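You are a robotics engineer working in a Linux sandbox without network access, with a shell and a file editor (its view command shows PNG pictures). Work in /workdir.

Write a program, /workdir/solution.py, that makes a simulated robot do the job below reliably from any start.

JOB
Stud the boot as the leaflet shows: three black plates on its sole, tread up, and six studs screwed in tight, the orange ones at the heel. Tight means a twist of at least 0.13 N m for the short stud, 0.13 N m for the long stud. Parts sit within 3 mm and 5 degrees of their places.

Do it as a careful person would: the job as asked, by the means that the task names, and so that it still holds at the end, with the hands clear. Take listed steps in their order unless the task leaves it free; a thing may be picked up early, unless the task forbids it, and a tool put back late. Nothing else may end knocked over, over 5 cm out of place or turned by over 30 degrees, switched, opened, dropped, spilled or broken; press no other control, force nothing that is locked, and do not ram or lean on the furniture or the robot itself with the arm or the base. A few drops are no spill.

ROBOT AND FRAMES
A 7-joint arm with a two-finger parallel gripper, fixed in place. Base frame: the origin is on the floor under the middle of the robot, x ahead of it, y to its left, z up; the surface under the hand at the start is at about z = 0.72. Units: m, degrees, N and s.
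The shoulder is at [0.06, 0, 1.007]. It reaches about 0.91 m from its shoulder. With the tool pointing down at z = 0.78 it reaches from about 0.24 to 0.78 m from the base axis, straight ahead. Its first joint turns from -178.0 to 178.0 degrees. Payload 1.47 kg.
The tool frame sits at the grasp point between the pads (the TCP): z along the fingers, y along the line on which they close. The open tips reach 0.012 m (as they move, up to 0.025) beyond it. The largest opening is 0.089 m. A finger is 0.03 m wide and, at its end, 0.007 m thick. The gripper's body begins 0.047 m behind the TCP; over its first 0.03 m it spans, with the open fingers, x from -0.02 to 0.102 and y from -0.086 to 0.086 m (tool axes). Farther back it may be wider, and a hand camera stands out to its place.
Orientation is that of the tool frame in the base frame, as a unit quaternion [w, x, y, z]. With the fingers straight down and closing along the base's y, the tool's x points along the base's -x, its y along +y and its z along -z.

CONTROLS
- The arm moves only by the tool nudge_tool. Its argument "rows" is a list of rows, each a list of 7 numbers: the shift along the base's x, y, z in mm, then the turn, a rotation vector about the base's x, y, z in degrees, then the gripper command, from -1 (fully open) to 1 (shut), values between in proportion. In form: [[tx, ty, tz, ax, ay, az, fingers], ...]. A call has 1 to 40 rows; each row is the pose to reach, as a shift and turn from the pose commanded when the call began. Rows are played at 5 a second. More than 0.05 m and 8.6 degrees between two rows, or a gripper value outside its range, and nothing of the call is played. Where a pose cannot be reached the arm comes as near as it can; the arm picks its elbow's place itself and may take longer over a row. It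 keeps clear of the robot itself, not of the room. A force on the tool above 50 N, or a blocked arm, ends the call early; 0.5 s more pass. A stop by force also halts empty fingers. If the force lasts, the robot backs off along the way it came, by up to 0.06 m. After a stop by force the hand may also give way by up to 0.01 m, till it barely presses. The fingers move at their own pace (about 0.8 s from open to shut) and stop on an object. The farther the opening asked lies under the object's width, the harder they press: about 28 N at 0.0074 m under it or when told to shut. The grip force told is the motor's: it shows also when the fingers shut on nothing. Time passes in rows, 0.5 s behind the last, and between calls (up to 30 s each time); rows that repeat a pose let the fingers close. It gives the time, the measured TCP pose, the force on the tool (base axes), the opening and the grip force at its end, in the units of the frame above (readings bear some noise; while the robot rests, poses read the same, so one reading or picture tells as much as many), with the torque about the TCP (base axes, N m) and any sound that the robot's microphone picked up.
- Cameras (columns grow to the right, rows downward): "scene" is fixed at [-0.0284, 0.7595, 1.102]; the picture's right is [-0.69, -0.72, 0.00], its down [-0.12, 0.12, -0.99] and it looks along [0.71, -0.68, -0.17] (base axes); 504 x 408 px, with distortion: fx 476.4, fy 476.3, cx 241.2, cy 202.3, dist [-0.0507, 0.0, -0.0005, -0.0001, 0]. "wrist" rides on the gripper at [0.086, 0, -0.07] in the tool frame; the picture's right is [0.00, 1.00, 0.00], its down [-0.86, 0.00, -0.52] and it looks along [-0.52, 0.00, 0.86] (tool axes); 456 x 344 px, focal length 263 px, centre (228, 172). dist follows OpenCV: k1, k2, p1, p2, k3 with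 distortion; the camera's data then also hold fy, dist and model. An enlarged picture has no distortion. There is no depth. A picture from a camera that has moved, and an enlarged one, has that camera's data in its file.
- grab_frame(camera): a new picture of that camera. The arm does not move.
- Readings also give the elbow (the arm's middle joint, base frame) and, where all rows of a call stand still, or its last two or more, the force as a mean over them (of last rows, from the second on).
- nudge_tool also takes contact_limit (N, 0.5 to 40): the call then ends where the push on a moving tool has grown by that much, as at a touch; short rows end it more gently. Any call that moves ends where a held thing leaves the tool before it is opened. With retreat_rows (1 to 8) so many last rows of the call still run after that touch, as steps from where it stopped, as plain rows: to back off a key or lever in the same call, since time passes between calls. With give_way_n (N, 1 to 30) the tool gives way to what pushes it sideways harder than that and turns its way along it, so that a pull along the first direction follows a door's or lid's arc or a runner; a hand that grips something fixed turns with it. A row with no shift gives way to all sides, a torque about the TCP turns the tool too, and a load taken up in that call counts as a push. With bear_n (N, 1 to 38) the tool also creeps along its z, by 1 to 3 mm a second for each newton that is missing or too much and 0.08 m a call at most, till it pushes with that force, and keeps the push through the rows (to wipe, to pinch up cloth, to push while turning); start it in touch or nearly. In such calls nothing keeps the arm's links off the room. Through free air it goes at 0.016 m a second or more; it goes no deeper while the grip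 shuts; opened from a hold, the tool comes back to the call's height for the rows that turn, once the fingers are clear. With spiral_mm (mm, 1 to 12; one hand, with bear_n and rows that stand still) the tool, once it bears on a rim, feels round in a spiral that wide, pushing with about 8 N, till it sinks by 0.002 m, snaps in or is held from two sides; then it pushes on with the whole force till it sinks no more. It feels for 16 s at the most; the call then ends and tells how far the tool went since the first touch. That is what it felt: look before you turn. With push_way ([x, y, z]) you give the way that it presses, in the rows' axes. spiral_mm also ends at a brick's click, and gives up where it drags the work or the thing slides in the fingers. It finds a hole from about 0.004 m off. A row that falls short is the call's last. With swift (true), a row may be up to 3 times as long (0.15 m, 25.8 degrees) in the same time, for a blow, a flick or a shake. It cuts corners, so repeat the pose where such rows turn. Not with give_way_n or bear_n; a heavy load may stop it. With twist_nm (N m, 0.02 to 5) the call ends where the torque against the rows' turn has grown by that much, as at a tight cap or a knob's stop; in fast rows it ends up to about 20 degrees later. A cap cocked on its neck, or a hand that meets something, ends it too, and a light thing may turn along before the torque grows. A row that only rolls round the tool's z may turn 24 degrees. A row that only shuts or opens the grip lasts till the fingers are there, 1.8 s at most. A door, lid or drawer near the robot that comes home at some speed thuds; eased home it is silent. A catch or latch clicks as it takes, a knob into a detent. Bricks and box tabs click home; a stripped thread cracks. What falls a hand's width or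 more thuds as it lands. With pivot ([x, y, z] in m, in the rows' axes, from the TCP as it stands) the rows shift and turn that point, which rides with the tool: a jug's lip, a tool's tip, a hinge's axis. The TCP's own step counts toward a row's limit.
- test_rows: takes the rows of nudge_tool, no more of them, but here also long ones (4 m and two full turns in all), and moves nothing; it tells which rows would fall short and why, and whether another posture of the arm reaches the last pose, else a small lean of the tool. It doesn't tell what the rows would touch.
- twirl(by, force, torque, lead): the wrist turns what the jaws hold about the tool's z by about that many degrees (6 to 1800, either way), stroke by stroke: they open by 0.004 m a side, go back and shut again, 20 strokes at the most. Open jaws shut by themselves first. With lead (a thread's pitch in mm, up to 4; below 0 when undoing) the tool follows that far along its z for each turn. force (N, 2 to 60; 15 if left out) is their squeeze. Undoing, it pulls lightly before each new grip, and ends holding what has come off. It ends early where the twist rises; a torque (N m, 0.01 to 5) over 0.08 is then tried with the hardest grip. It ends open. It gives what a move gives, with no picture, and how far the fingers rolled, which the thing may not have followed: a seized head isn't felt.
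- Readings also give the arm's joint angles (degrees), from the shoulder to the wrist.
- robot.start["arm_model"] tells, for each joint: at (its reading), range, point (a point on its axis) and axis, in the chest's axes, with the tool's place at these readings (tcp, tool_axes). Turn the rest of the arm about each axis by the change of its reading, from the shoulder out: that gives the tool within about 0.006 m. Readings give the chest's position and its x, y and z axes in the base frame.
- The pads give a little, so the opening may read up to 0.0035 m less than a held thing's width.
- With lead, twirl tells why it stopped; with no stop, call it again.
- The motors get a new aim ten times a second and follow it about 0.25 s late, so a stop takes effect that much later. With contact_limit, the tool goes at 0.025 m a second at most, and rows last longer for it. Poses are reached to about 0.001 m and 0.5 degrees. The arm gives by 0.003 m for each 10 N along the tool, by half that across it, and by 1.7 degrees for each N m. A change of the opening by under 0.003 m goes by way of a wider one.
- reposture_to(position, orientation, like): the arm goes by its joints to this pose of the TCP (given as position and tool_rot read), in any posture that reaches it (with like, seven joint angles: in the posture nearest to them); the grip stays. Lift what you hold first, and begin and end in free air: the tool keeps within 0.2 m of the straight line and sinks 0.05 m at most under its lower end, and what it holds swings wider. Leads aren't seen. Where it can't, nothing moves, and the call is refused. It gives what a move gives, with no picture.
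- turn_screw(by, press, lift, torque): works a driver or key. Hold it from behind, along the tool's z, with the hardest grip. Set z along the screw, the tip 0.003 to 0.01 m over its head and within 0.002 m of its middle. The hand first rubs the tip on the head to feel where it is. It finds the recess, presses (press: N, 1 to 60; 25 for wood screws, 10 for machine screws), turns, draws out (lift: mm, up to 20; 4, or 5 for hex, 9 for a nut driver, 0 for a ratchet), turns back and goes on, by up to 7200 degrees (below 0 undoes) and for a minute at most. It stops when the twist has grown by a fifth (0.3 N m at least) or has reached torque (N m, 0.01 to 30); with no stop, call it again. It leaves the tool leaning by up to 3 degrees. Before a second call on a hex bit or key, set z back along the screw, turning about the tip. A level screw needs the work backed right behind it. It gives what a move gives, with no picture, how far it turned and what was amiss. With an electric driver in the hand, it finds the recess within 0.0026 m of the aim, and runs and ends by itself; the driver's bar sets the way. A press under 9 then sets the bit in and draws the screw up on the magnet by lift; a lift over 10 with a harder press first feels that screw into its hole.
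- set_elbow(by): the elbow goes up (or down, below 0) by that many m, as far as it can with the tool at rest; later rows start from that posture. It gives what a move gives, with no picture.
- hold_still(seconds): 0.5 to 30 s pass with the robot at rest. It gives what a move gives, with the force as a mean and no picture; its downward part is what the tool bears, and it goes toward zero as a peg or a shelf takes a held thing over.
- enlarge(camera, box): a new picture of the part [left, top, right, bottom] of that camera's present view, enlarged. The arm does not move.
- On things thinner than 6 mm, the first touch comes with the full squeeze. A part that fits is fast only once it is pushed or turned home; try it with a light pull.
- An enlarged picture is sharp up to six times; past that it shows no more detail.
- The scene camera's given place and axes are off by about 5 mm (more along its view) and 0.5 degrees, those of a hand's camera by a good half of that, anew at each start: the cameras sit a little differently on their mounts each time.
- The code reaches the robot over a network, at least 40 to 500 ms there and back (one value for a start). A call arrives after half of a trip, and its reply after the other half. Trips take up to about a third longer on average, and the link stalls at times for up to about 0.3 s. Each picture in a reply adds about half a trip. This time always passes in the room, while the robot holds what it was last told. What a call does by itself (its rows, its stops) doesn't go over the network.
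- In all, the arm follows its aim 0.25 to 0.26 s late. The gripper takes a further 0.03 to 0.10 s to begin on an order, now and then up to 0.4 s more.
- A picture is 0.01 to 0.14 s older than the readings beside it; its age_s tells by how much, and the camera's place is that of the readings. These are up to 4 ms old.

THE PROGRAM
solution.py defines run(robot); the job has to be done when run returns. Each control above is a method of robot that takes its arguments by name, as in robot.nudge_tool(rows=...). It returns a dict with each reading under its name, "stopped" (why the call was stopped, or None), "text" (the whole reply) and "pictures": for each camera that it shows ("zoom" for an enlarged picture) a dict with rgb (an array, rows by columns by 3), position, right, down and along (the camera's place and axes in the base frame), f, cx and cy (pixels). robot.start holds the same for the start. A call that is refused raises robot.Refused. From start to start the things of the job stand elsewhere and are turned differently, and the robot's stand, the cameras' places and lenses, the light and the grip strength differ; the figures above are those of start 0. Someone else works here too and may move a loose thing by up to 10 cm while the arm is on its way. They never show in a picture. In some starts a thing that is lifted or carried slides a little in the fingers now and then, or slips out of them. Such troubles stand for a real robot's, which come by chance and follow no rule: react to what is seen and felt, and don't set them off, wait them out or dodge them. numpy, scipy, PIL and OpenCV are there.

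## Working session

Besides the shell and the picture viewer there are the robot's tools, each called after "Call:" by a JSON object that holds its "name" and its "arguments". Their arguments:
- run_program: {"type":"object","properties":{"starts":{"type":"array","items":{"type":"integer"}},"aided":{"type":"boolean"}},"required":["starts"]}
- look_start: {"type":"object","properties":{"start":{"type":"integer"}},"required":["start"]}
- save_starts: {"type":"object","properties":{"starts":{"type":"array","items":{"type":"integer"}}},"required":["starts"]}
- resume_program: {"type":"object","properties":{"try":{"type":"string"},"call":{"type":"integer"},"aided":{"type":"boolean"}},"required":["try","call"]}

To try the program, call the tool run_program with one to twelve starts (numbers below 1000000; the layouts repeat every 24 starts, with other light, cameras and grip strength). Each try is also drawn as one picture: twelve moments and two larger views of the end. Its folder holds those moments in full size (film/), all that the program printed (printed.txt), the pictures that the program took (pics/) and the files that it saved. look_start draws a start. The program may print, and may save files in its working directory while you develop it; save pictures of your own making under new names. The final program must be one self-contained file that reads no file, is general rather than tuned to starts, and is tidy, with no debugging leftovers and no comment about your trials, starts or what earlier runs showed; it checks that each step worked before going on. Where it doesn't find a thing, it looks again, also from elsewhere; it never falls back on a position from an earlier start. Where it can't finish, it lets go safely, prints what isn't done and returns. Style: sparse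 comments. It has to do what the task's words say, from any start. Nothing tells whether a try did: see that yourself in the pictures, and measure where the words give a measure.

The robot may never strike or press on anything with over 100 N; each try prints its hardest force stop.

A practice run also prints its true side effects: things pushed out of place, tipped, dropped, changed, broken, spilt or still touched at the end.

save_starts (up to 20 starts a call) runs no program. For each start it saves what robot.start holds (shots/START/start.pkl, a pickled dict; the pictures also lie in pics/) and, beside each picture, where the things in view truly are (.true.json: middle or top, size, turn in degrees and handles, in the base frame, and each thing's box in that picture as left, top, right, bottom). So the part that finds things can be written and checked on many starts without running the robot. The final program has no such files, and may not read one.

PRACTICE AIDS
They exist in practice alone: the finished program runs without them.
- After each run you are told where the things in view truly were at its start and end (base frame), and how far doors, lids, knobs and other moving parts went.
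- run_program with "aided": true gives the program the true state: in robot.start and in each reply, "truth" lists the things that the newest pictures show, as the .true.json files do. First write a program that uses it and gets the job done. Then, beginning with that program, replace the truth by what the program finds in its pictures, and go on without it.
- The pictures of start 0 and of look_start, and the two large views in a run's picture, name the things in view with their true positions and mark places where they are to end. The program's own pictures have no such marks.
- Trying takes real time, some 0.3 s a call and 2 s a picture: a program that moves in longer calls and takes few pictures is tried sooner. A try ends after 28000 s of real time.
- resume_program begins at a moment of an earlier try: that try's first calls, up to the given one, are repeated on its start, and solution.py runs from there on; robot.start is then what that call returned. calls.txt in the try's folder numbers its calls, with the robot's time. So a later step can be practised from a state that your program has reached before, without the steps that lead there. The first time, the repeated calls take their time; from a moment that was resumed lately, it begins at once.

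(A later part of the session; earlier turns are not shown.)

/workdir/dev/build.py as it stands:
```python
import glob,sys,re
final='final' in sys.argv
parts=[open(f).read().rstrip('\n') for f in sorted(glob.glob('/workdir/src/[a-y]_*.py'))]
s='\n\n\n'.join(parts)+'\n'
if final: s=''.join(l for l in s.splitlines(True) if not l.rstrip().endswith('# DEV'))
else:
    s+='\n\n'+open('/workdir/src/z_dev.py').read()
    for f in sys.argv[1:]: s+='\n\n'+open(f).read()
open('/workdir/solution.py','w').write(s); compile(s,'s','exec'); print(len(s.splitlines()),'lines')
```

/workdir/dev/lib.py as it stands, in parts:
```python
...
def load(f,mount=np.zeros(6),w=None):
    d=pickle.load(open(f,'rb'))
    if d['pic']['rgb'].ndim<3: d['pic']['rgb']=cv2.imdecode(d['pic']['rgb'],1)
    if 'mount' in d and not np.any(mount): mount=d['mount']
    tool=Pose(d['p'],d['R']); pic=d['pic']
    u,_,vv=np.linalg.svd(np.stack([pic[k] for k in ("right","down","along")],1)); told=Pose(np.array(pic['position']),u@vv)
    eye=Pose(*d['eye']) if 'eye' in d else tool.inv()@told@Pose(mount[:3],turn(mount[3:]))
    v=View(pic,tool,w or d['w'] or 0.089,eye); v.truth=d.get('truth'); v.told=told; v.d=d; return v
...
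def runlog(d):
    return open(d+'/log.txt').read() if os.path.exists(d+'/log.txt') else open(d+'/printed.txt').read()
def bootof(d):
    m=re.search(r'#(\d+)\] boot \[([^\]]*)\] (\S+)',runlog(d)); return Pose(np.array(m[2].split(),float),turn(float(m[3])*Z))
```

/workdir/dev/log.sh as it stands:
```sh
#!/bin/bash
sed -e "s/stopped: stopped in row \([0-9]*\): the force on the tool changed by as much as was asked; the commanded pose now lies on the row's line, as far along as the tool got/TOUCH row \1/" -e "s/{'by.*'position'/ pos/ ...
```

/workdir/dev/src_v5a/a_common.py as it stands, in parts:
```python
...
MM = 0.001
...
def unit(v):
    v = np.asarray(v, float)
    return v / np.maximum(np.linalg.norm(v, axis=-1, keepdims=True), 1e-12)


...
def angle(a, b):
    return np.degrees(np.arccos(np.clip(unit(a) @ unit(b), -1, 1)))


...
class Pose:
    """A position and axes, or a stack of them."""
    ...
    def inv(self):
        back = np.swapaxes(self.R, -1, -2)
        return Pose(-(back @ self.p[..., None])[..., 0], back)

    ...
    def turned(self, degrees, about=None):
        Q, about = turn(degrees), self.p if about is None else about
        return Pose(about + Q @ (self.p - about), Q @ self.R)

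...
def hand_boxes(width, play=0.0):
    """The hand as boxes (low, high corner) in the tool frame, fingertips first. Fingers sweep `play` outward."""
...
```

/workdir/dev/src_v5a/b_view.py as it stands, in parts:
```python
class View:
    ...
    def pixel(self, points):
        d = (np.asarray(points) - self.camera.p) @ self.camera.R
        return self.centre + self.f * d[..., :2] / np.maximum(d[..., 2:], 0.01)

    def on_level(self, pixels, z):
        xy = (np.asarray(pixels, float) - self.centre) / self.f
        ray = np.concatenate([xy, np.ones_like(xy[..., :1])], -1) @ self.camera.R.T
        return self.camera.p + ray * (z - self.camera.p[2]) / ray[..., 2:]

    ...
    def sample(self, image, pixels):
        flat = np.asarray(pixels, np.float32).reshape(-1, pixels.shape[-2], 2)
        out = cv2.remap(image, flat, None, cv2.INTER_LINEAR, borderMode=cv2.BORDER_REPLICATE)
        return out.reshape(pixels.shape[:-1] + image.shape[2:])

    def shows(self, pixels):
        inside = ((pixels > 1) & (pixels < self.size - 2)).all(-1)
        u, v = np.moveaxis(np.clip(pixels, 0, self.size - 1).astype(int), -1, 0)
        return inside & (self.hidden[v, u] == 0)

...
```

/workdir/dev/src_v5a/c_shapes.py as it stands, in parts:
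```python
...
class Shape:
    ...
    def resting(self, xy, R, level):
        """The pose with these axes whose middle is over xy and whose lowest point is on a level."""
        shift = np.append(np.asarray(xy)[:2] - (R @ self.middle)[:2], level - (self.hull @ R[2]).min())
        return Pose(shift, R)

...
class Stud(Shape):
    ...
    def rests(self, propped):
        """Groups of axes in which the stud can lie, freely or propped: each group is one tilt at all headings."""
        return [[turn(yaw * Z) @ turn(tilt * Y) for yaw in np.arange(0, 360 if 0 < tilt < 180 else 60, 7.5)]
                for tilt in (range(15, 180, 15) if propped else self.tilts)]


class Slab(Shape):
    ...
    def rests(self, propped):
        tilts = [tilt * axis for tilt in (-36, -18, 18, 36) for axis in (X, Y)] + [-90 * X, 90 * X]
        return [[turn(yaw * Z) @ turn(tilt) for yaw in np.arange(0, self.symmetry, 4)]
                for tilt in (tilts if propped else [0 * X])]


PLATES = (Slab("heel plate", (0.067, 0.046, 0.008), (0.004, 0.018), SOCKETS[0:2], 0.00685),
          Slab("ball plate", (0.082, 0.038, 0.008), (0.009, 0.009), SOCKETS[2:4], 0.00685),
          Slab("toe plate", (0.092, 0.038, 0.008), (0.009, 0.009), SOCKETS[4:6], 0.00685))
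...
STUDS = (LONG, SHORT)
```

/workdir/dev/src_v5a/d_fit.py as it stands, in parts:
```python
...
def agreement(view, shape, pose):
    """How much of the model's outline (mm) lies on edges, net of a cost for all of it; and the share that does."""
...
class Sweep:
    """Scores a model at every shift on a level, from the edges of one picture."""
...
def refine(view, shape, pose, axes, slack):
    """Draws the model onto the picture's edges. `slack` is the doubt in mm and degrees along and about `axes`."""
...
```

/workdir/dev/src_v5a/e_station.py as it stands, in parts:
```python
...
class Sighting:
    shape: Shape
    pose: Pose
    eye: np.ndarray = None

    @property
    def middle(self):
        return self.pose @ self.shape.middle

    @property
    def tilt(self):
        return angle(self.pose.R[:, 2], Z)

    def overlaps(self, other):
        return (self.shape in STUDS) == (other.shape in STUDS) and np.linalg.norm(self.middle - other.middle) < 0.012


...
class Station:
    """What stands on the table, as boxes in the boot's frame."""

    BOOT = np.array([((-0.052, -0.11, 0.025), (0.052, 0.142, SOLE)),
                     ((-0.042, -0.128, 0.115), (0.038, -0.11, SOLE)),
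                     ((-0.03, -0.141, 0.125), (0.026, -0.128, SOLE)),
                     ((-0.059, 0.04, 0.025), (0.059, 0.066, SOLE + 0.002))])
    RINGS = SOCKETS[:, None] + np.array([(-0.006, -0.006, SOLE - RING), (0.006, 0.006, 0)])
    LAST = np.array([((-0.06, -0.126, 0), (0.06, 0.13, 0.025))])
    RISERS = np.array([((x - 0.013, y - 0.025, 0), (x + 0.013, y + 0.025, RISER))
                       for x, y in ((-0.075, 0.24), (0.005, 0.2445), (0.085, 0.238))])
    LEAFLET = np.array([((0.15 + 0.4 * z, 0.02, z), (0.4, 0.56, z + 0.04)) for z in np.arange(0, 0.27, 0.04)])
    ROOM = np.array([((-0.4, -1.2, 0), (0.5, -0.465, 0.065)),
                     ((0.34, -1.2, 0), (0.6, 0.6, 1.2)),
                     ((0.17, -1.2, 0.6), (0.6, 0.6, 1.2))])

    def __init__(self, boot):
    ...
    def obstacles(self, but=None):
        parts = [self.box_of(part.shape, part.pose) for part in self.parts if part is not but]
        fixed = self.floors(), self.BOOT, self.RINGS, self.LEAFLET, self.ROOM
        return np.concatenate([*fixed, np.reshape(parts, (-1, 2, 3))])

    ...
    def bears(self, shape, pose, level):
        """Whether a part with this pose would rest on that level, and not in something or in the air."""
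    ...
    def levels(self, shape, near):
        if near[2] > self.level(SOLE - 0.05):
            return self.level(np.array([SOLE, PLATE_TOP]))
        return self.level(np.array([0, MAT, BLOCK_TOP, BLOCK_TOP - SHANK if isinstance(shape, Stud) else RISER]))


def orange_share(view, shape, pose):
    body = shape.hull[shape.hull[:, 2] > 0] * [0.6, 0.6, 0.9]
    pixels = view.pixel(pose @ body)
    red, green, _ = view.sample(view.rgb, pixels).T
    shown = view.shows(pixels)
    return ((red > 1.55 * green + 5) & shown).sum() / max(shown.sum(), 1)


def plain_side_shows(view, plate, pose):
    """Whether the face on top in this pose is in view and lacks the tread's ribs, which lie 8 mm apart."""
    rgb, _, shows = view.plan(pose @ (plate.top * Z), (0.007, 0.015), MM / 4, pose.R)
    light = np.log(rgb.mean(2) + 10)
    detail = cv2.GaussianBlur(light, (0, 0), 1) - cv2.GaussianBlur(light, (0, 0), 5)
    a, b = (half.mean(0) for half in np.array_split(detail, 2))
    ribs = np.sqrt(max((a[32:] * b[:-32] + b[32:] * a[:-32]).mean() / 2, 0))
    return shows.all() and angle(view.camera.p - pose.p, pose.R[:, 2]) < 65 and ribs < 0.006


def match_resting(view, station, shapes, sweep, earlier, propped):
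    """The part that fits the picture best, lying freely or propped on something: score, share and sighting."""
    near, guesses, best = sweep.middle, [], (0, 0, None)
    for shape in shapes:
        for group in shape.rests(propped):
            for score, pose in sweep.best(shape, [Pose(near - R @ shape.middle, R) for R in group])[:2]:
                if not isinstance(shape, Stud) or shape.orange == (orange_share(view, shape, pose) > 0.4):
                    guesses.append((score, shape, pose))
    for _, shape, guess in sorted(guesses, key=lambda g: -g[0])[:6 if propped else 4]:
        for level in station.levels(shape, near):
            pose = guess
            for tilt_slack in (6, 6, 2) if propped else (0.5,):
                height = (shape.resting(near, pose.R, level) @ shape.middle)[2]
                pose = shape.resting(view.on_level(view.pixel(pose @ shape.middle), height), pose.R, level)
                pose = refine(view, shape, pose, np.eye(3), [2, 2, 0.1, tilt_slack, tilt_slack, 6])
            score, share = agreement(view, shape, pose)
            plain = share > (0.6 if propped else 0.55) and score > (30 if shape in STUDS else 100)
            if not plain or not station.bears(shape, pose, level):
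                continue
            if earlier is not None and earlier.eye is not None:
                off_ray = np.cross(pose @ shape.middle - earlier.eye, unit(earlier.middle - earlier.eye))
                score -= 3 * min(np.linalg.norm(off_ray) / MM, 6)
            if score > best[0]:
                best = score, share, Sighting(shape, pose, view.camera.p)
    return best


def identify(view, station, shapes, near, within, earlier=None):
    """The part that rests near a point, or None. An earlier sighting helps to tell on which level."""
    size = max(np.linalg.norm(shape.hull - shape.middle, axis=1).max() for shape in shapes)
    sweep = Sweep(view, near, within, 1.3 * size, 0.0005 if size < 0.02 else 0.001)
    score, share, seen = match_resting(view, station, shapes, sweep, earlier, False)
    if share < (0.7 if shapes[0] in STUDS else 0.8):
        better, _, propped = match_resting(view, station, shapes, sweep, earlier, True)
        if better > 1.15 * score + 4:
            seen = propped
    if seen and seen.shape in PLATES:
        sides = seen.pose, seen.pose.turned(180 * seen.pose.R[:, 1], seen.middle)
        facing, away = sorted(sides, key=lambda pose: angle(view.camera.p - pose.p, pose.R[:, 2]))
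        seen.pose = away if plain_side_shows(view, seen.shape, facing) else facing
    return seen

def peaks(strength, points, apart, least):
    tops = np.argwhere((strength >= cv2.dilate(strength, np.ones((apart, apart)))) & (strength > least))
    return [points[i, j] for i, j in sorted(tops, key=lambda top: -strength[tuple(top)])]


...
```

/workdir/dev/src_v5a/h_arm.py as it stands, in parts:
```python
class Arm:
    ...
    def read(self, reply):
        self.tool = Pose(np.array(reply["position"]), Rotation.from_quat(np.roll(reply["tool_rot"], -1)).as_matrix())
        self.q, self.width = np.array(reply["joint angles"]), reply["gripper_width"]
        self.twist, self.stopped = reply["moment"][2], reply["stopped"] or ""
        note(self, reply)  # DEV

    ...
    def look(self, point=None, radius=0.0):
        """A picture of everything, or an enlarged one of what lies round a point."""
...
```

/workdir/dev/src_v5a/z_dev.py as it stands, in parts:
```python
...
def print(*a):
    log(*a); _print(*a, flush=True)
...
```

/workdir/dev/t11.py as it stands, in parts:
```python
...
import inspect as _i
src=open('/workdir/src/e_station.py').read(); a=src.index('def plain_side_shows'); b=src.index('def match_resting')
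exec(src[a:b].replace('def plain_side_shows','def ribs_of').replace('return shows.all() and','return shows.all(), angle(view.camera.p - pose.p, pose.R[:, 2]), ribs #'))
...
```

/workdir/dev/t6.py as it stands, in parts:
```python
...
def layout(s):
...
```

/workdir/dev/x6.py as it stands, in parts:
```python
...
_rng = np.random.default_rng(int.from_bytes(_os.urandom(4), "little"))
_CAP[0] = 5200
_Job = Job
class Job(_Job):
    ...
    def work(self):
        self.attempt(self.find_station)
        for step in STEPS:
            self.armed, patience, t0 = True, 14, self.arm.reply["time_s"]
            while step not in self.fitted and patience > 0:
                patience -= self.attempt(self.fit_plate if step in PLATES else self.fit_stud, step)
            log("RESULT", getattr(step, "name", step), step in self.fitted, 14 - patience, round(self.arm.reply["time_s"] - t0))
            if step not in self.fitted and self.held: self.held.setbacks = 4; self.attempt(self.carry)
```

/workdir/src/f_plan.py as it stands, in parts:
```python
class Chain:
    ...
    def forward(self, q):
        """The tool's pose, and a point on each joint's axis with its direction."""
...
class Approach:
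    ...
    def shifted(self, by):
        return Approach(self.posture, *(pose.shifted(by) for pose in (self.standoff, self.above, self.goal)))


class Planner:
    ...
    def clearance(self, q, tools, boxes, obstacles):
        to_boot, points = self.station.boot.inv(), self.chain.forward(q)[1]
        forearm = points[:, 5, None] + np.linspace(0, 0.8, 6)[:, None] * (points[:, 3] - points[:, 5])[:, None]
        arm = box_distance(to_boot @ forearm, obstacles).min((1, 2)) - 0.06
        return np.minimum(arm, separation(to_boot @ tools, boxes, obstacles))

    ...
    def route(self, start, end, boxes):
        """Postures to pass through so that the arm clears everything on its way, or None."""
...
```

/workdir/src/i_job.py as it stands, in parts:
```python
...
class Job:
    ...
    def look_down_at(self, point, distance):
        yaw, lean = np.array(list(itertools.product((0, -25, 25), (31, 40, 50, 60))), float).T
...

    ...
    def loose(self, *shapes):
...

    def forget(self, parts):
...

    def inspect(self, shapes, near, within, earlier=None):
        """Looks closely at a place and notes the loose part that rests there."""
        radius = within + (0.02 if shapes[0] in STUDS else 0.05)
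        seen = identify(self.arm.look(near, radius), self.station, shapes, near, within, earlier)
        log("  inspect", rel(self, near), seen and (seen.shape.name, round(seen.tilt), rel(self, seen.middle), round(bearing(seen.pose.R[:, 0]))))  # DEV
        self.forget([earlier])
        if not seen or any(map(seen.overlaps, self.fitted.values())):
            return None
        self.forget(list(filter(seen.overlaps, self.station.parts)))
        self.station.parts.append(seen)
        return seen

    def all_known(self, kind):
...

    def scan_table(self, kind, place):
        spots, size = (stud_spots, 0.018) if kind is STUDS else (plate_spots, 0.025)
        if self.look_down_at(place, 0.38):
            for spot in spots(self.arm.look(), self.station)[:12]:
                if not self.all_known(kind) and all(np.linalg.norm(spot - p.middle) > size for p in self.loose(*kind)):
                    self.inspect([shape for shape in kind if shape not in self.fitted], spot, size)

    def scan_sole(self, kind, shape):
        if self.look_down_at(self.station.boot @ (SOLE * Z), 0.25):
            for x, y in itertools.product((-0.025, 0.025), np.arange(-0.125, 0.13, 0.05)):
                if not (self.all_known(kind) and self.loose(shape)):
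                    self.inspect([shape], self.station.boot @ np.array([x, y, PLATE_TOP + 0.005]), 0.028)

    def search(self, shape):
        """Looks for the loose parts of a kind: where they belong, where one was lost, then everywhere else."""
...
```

View /workdir/pics/a.png

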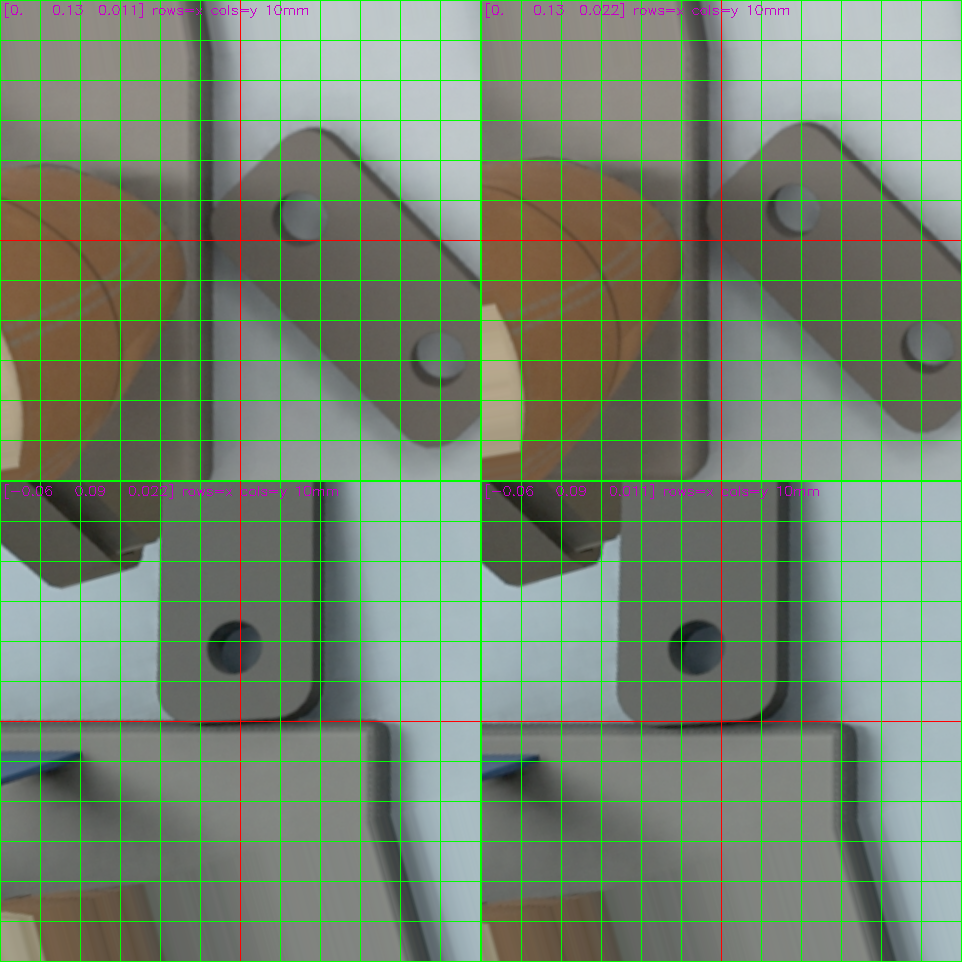

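```bash
cd /workdir; python3 - <<'EOF'
p='src/e_station.py'; s=open(p).read()
s=s.replace("((-0.06, -0.126, 0), (0.06, 0.13, 0.025))","((-0.06, -0.126, 0), (0.06, 0.125, 0.025))")
s=s.replace('''    eye: np.ndarray = None

''','''    eye: np.ndarray = None
    share: float = 1.0

''')
a=s.index('def orange_share'); b=s.index('def plain_side_shows')
s=s[:a]+'''def colour_fits(view, shape, pose):
    """Plates are dark, long studs are orange and short ones are not."""
    pixels = view.pixel(pose @ (shape.hull[shape.hull[:, 2] > 0] * [0.6, 0.6, 0.9]))
    rgb = view.sample(view.rgb, pixels)[view.shows(pixels)]
    if shape in PLATES:
        return (rgb.max(1) < 0.8 * np.percentile(view.rgb[::8, ::8].max(2), 80)).sum() > 0.4 * len(rgb)
    return shape.orange == ((rgb[:, 0] > 1.55 * rgb[:, 1] + 5).sum() > 0.4 * len(rgb))


'''+s[b:]
a=s.index('def match_resting'); b=s.index('def peaks')
s=s[:a]+'''def match_resting(view, station, shapes, sweep, earlier, propped):
    """The part that fits the picture best, lying freely or propped on something: its score and its sighting."""
    near, guesses, best = sweep.middle, [], (0, None)
    for shape in shapes:
        for group in shape.rests(propped):
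            found = sweep.best(shape, [Pose(near - R @ shape.middle, R) for R in group])[:2]
            guesses += [(score, shape, pose) for score, pose in found if colour_fits(view, shape, pose)]
    for _, shape, guess in sorted(guesses, key=lambda g: -g[0])[:6 if propped else 4]:
        for level in station.levels(shape, near):
            pose = guess
            for tilt_slack in (6, 6, 2) if propped else (0.5,):
                height = (shape.resting(near, pose.R, level) @ shape.middle)[2]
                pose = shape.resting(view.on_level(view.pixel(pose @ shape.middle), height), pose.R, level)
                pose = refine(view, shape, pose, np.eye(3), [2, 2, 0.1, tilt_slack, tilt_slack, 6])
            score, share = agreement(view, shape, pose)
            clear = share > (0.6 if propped else 0.55) and score > (30 if shape in STUDS else 100)
            if not clear or not station.bears(shape, pose, level):
                continue
            if earlier is not None and earlier.eye is not None:
                off_ray = np.cross(pose @ shape.middle - earlier.eye, unit(earlier.middle - earlier.eye))
                score -= 3 * min(np.linalg.norm(off_ray) / MM, 6)
            if score > best[0]:
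                best = score, Sighting(shape, pose, view.camera.p, share)
    return best


def match_earlier(view, earlier):
    """A plate fitted anew, somewhere along the line on which it was seen before: its score and its sighting."""
    shape, ray = earlier.shape, unit(earlier.middle - earlier.eye)

    def score(pose):
        return agreement(view, shape, pose)[0]

    poses = sorted((earlier.pose.shifted(ray * depth * MM) for depth in range(-14, 15)), key=score)[-4:]
    for _ in range(3):
        poses = [refine(view, shape, pose, np.eye(3), [2, 2, 2, 4, 4, 4]) for pose in poses]
    pose = max(poses, key=score)
    share = agreement(view, shape, pose)[1]
    return (score(pose), Sighting(shape, pose, view.camera.p, share)) if share > 0.6 and score(pose) > 70 else (0, None)


def identify(view, station, shapes, near, within, earlier=None):
    """The part that rests near a point, or None. An earlier sighting helps to tell on which level."""
    size = max(np.linalg.norm(shape.hull - shape.middle, axis=1).max() for shape in shapes)
    sweep = Sweep(view, near, within, 1.3 * size, 0.0005 if size < 0.02 else 0.001)
    score, seen = match_resting(view, station, shapes, sweep, earlier, False)
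    if not seen or seen.share < (0.7 if seen.shape in STUDS else 0.8):
        others = [match_resting(view, station, shapes, sweep, earlier, True)]
        if earlier and earlier.shape in PLATES:
            others.append(match_earlier(view, earlier))
        better, propped = max(others, key=lambda match: match[0])
        if better > 1.15 * score + 4:
            seen = propped
    if seen and seen.shape in PLATES:
        sides = seen.pose, seen.pose.turned(180 * seen.pose.R[:, 1], seen.middle)
        facing, away = sorted(sides, key=lambda pose: angle(view.camera.p - pose.p, pose.R[:, 2]))
        seen.pose = away if plain_side_shows(view, seen.shape, facing) else facing
    return seen


'''+s[b:]
open(p,'w').write(s)

p='src/i_job.py'; s=open(p).read()
s=s.replace('''        self.forget(list(filter(seen.overlaps, self.station.parts)))
        self.station.parts.append(seen)
''','''        rivals = [part for part in self.station.parts if seen.overlaps(part) or part.shape is seen.shape in PLATES]
        if seen.shape in PLATES and any(rival.share > seen.share for rival in rivals):
            return None
        self.forget(rivals)
        self.station.parts.append(seen)
''')
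a=s.index('    def scan_table'); b=s.index('    def scan_sole')
s=s[:a]+'''    def scan_table(self, kind, place):
        if not self.look_down_at(place, 0.38):
            return
        find_spots, size = (stud_spots, 0.018) if kind is STUDS else (plate_spots, 0.025)
        spots = find_spots(self.arm.look(), self.station)[:12]
        for spot in spots:
            if not self.all_known(kind) and all(np.linalg.norm(spot - p.middle) > size for p in self.loose(*kind)):
                self.inspect([shape for shape in kind if shape not in self.fitted], spot, size)
        # One plate may lie on another, or have been taken for another.
        for spot in spots[:3]:
            if kind is PLATES and not self.all_known(kind):
                self.inspect([plate for plate in kind if plate not in self.fitted and not self.loose(plate)], spot, 0.045)

'''+s[b:]
open(p,'w').write(s)
EOF
cat > dev/t13.py <<'EOF'
# replay plate inspects of a run offline: python t13.py run_dir [from# to#]
exec(open('/workdir/dev/lib.py').read())
def parse(d):
    for m in re.finditer(r"#(\d+)\]\s+inspect \[([^\]]*)\] (None|\('([\w ]+)', (\d+), \[([^\]]*)\]\), (-?\d+)\))",runlog(d)):
        yield int(m[1]),np.array(m[2].split(),float)*MM,m[4],m[5] and int(m[5]),m[6] and np.array(m[6].split(','),float)*MM
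def say(st,s): return s and (s.shape.name,round(s.tilt),((st.boot.inv()@s.middle)/MM).round(1),round(s.share,2))
if __name__=='__main__':
    def case(s,n,shapes,within,earlier=None,near=None):
        d=f'/workdir/runs/022_start{s}'; st=Station(bootof(d)); rec={r[0]:r for r in parse(d)}; v=load(f'{d}/v{n:03d}.pkl'); t0=time.time()
        seen=identify(v,st,shapes,st.boot@rec[n][1],within,earlier); print(s,n,'was',rec[n][2:],'now',say(st,seen),round(time.time()-t0,1)); return seen
    H,B,T=PLATES
    case(24,72,[B,T],0.025)
    e=case(26,127,[B,T],0.025); case(26,128,[T],0.012,e)
    e=case(29,21,PLATES,0.025); case(29,22,[H],0.012,e)
    case(34,74,[T],0.025); case(33,42,[B],0.03); case(26,68,[T],0.03)
    case(38,82,[B,T],0.025); case(38,83,[B,T],0.025); case(38,83,[T],0.045); case(38,82,[T],0.045)
    case(28,26,PLATES,0.025); case(28,26,[H],0.045); case(28,25,[H],0.045); case(28,25,[B],0.045); case(28,25,[T],0.045)
EOF
OMP_NUM_THREADS=1 python3 dev/t13.py
```

```text
Traceback (most recent call last):
  File "/workdir/dev/t13.py", line 12, in <module>
    case(24,72,[B,T],0.025)
    ~~~~^^^^^^^^^^^^^^^^^^^
  File "/workdir/dev/t13.py", line 10, in case
    seen=identify(v,st,shapes,st.boot@rec[n][1],within,earlier); print(s,n,'was',rec[n][2:],'now',say(st,seen),round(time.time()-t0,1)); return seen
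                                      ~~~^^^
KeyError: 72
```

```bash
cd /workdir; grep -m3 inspect runs/022_start24/log.txt; sed -i 's/(\\d+), \\\[(\[^\\\]\]\*)\\\]\\), (-?/(\\d+), array\\(\\[([^\\]]*)\\]\\), (-?/' dev/t13.py; grep -n finditer dev/t13.py; OMP_NUM_THREADS=1 python3 dev/t13.py
```

```text
[    45 #13]   inspect [-74.6 249.7  25. ] ('toe plate', 0, array([-74.4, 239.7,  25. ]), 88)
[    45 #14]   inspect [ 85.4 241.7  25. ] ('ball plate', 0, array([ 85.8, 237.8,  25. ]), 90)
[    45 #15]   inspect [  7.4 245.7  25. ] ('heel plate', 0, array([  5.6, 245. ,  25. ]), 93)
4:    for m in re.finditer(r"#(\d+)\]\s+inspect \[([^\]]*)\] (None|\('([\w ]+)', (\d+), array\(\[([^\]]*)\]\), (-?\d+)\))",runlog(d)):
24 72 was ('ball plate', 168, array([0.0087, 0.1658, 0.0244])) now ('ball plate', 180, array([ 10.3, 163.9,  15. ]), 0.9) 0.9
26 127 was ('toe plate', 168, array([-0.1051,  0.0922,  0.0257])) now ('toe plate', 168, array([-105.1,   92.2,   25.6]), 0.92) 5.8
26 128 was (None, None, None) now ('toe plate', 169, array([-104.8,   90. ,   22.1]), 0.79) 3.8
29 21 was ('heel plate', 12, array([0.012 , 0.2138, 0.0235])) now ('heel plate', 12, array([ 12. , 213.8,  23.5]), 0.88) 9.2
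29 22 was (None, None, None) now ('heel plate', 12, array([ 11.3, 213.1,  23. ]), 0.75) 4.6
34 74 was ('toe plate', 95, array([-0.1416,  0.2595,  0.0415])) now None 2.7
33 42 was ('ball plate', 95, array([0.0823, 0.342 , 0.031 ])) now ('ball plate', 95, array([ 82.6, 342. ,  31.2]), 0.69) 3.6
26 68 was ('toe plate', 93, array([-0.1457,  0.1948,  0.0419])) now ('toe plate', 93, array([-145.8,  194.8,   42. ]), 0.62) 3.5
38 82 was ('ball plate', 180, array([0.1386, 0.278 , 0.015 ])) now ('ball plate', 180, array([138.7, 278. ,  15. ]), 0.93) 0.7
38 83 was ('ball plate', 18, array([0.048 , 0.1382, 0.0282])) now ('ball plate', 18, array([ 48.1, 138.1,  28.2]), 0.66) 4.6
38 83 was ('ball plate', 18, array([0.048 , 0.1382, 0.0282])) now ('toe plate', 16, array([ 50.3, 133.6,  27.5]), 0.85) 4.8
38 82 was ('ball plate', 180, array([0.1386, 0.278 , 0.015 ])) now ('toe plate', 180, array([138.5, 282.9,  15. ]), 0.63) 4.4
28 26 was ('ball plate', 0, array([0.0855, 0.238 , 0.025 ])) now ('ball plate', 0, array([ 85.5, 238. ,  25. ]), 0.72) 8.1
28 26 was ('ball plate', 0, array([0.0855, 0.238 , 0.025 ])) now ('heel plate', 22, array([ 50.6, 264.4,  23.9]), 0.94) 6.6
28 25 was ('toe plate', 0, array([-0.0751,  0.2399,  0.025 ])) now ('heel plate', 93, array([-53.6, 241.8,  46.4]), 0.72) 6.8
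28 25 was ('toe plate', 0, array([-0.0751,  0.2399,  0.025 ])) now ('ball plate', 16, array([-74.8, 236. ,  32.4]), 0.63) 3.9
28 25 was ('toe plate', 0, array([-0.0751,  0.2399,  0.025 ])) now ('toe plate', 0, array([-75.1, 239.9,  25. ]), 0.91) 0.5
```

```bash
cd /workdir; python3 - <<'EOF'
p='src/e_station.py'; s=open(p).read()
old=s[s.index('    for shape in shapes:\n        for group'):s.index('        for level in station.levels(shape, near):')]
new='''    for shape in shapes:
        groups = [[Pose(near - R @ shape.middle, R) for R in group] for group in shape.rests(propped)]
        found = sorted((match for group in groups for match in sweep.best(shape, group)[:2]), key=lambda f: -f[0])
        guesses += [(shape, pose) for _, pose in found if colour_fits(view, shape, pose)][:6 if propped else 4]
    for shape, guess in guesses:
'''
s=s.replace(old,new)
s=s.replace('''            clear = share > (0.6 if propped else 0.55) and score > (30 if shape in STUDS else 100)
            if not clear or not station.bears(shape, pose, level):
''','''            on_edge = shape in PLATES and abs(pose.R[2, 2]) < 0.5
            clear = share > 0.55 + 0.05 * propped + 0.2 * on_edge and score > (30 if shape in STUDS else 100)
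            if not clear or not station.bears(shape, pose, level):
''')
open(p,'w').write(s)
EOF
OMP_NUM_THREADS=1 python3 dev/t13.py | cut -c1-170; for d in runs/021_start*; do bash dev/log.sh $d | grep -A6 -E "DROP \w+ plate.*\], (8[0-9]|9[0-9]), " | cut -c1-140 | sed "s|^|$(basename $d) |"; done
```

```text
24 72 was ('ball plate', 168, array([0.0087, 0.1658, 0.0244])) now ('ball plate', 180, array([ 10.3, 163.9,  15. ]), 0.9) 0.7
26 127 was ('toe plate', 168, array([-0.1051,  0.0922,  0.0257])) now ('toe plate', 168, array([-105.1,   92.2,   25.6]), 0.92) 6.5
26 128 was (None, None, None) now ('toe plate', 169, array([-104.8,   90. ,   22.1]), 0.79) 3.3
29 21 was ('heel plate', 12, array([0.012 , 0.2138, 0.0235])) now ('heel plate', 12, array([ 12. , 213.8,  23.5]), 0.88) 12.7
29 22 was (None, None, None) now ('heel plate', 12, array([ 11.3, 213.1,  23. ]), 0.75) 5.0
34 74 was ('toe plate', 95, array([-0.1416,  0.2595,  0.0415])) now None 2.8
33 42 was ('ball plate', 95, array([0.0823, 0.342 , 0.031 ])) now None 4.0
26 68 was ('toe plate', 93, array([-0.1457,  0.1948,  0.0419])) now None 4.0
38 82 was ('ball plate', 180, array([0.1386, 0.278 , 0.015 ])) now ('ball plate', 180, array([138.7, 278. ,  15. ]), 0.93) 0.9
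38 83 was ('ball plate', 18, array([0.048 , 0.1382, 0.0282])) now ('ball plate', 18, array([ 48.1, 138.1,  28.2]), 0.66) 7.3
38 83 was ('ball plate', 18, array([0.048 , 0.1382, 0.0282])) now ('toe plate', 16, array([ 50.3, 133.6,  27.5]), 0.85) 4.9
38 82 was ('ball plate', 180, array([0.1386, 0.278 , 0.015 ])) now ('toe plate', 180, array([138.5, 282.9,  15. ]), 0.63) 4.6
28 26 was ('ball plate', 0, array([0.0855, 0.238 , 0.025 ])) now ('ball plate', 0, array([ 85.5, 238. ,  25. ]), 0.72) 11.9
28 26 was ('ball plate', 0, array([0.0855, 0.238 , 0.025 ])) now ('heel plate', 22, array([ 50.6, 264.4,  23.9]), 0.94) 7.0
28 25 was ('toe plate', 0, array([-0.0751,  0.2399,  0.025 ])) now None 6.7
28 25 was ('toe plate', 0, array([-0.0751,  0.2399,  0.025 ])) now ('ball plate', 16, array([-74.8, 236. ,  32.4]), 0.63) 4.7
28 25 was ('toe plate', 0, array([-0.0751,  0.2399,  0.025 ])) now ('toe plate', 0, array([-75.1, 239.9,  25. ]), 0.91) 0.5
021_start29 [ 104 #17] DROP heel plate 0.19 from [ 22. 250. 158.] to [([22, 252, 35], 90, -178.0)]
021_start29 [ 104 #17] Trouble: the heel plate slipped out
021_start29 [ 114 #18] inspect [ -25. -125. 190.] None
021_start29 [ 114 #19] inspect [-25. -75. 190.] None
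021_start29 [ 114 #20] inspect [-25. -25. 190.] None
021_start29 [ 114 #21] inspect [-25. 25. 190.] None
021_start29 [ 114 #22] inspect [-25. 75. 190.] None
021_start42 [ 249 #39] DROP ball plate 0.33 from [105. 269. 275.] to [([111, 276, 30], 90, -172.0)]
021_start42 [ 249 #39] Trouble: the ball plate slipped out
021_start42 [ 258 #40] inspect [ -25. -125. 190.] None
021_start42 [ 258 #41] inspect [-25. -75. 190.] None
021_start42 [ 258 #42] inspect [-25. -25. 190.] None
021_start42 [ 258 #43] inspect [-25. 25. 190.] None
021_start42 [ 258 #44] inspect [-25. 75. 190.] None
```

```bash
cd /workdir; cat > /tmp/s3.py <<'EOF'
__name__='x'; exec(open('/workdir/dev/t13.py').read())
for s,at,sh,n0 in ((29,[22,252,35],PLATES[0],17),(42,[111,276,30],PLATES[1],39)):
    d=f'/workdir/runs/021_start{s}'; st=Station(bootof(d)); k=0
    for n,near,name,tilt,mid in parse(d):
        if n>n0 and np.linalg.norm(near-np.array(at)*MM)<0.04 and k<4:
            k+=1; v=load(f'{d}/v{n:03d}.pkl'); print(s,n,near,name,'->',say(st,identify(v,st,[sh],st.boot@near,0.045)))
EOF
OMP_NUM_THREADS=1 python3 /tmp/s3.py
cat > /tmp/s4.py <<'EOF'
__name__='x'; exec(open('/workdir/dev/t6.py').read())
st,ch=layout(4); print(st.boot.p); st.parts=[p for p in st.parts if p.shape is PLATES[2]]; pl=Planner(ch,st)
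a=np.array([29.,-12,4,135,-19,30,35]); b=np.array([17.,61,0,51,4,72,-136]); boxes=hand_boxes(0.089); ob=st.obstacles()
room=lambda q: pl.clearance(q,ch.forward(q)[0],boxes,ob)
print(pl.route(a,b,boxes), room(np.array([a,b])), st.boot.inv()@ch.forward(b)[0].p)
near=b+np.array([[s,-r,0,-f,0,0,0] for s,r,f in pl.EXITS]); print(room(near)); print((st.boot.inv()@ch.forward(near)[0].p).round(3))
for n in near: print(room(np.linspace(b,n,8)).round(3))
EOF
OMP_NUM_THREADS=1 python3 /tmp/s4.py
```

```text
29 33 [0.0231 0.2644 0.025 ] None -> None
29 62 [0.0234 0.2635 0.025 ] None -> None
29 101 [0.0232 0.2641 0.025 ] None -> None
29 142 [0.0237 0.263  0.025 ] None -> None
42 53 [0.1139 0.2609 0.025 ] None -> ('ball plate', 89, array([109.4, 275.6,  30.3]), 0.85)
42 57 [0.1136 0.2388 0.025 ] None -> None
42 85 [0.1129 0.2623 0.025 ] None -> ('ball plate', 89, array([108.6, 275.1,  30.6]), 0.85)
42 93 [0.1144 0.2406 0.025 ] None -> None
[0.605 0.02  0.72 ]
[array([  17.,   43.,    0.,   51.,    4.,   72., -136.]), array([  17.,   61.,    0.,   51.,    4.,   72., -136.])] [0.1028 0.0125] [0.1075 0.1954 0.0756]
[ 0.0299  0.0112  0.0464 -0.0084  0.0335  0.0331  0.0722  0.0693]
[[0.129 0.202 0.173]
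 [0.144 0.129 0.149]
 [0.098 0.27  0.149]
 [0.077 0.186 0.141]
 [0.138 0.205 0.298]
 [0.139 0.079 0.233]
 [0.064 0.307 0.233]
 [0.09  0.19  0.351]]
[0.012 0.015 0.014 0.021 0.022 0.019 0.027 0.03 ]
[0.012 0.014 0.008 0.015 0.011 0.006 0.009 0.011]
[0.012 0.013 0.012 0.014 0.02  0.028 0.037 0.046]
[ 0.012  0.009  0.005  0.001 -0.003 -0.006 -0.011 -0.008]
[0.012 0.016 0.021 0.031 0.042 0.042 0.037 0.034]
[0.012 0.012 0.019 0.015 0.023 0.024 0.032 0.033]
[0.012 0.01  0.011 0.024 0.037 0.054 0.076 0.072]
[0.012 0.015 0.018 0.028 0.042 0.043 0.057 0.069]
```

```bash
cd /workdir; python3 - <<'EOF'
s=open('dev/x6.py').read()
s=s.replace("self.armed, patience, t0 = True, 14,","self.armed, patience, t0 = step not in PLATES, 14,").replace("_CAP[0] = 5200","_CAP[0] = 3600")
open('dev/x8.py','w').write(s)
EOF
awk 'length>120 && !/# DEV/ {print FILENAME": "FNR": "length}' src/[a-y]_*.py; python3 dev/build.py dev/x8.py
```

```text
src/i_job.py: 171: 122
1853 lines
```

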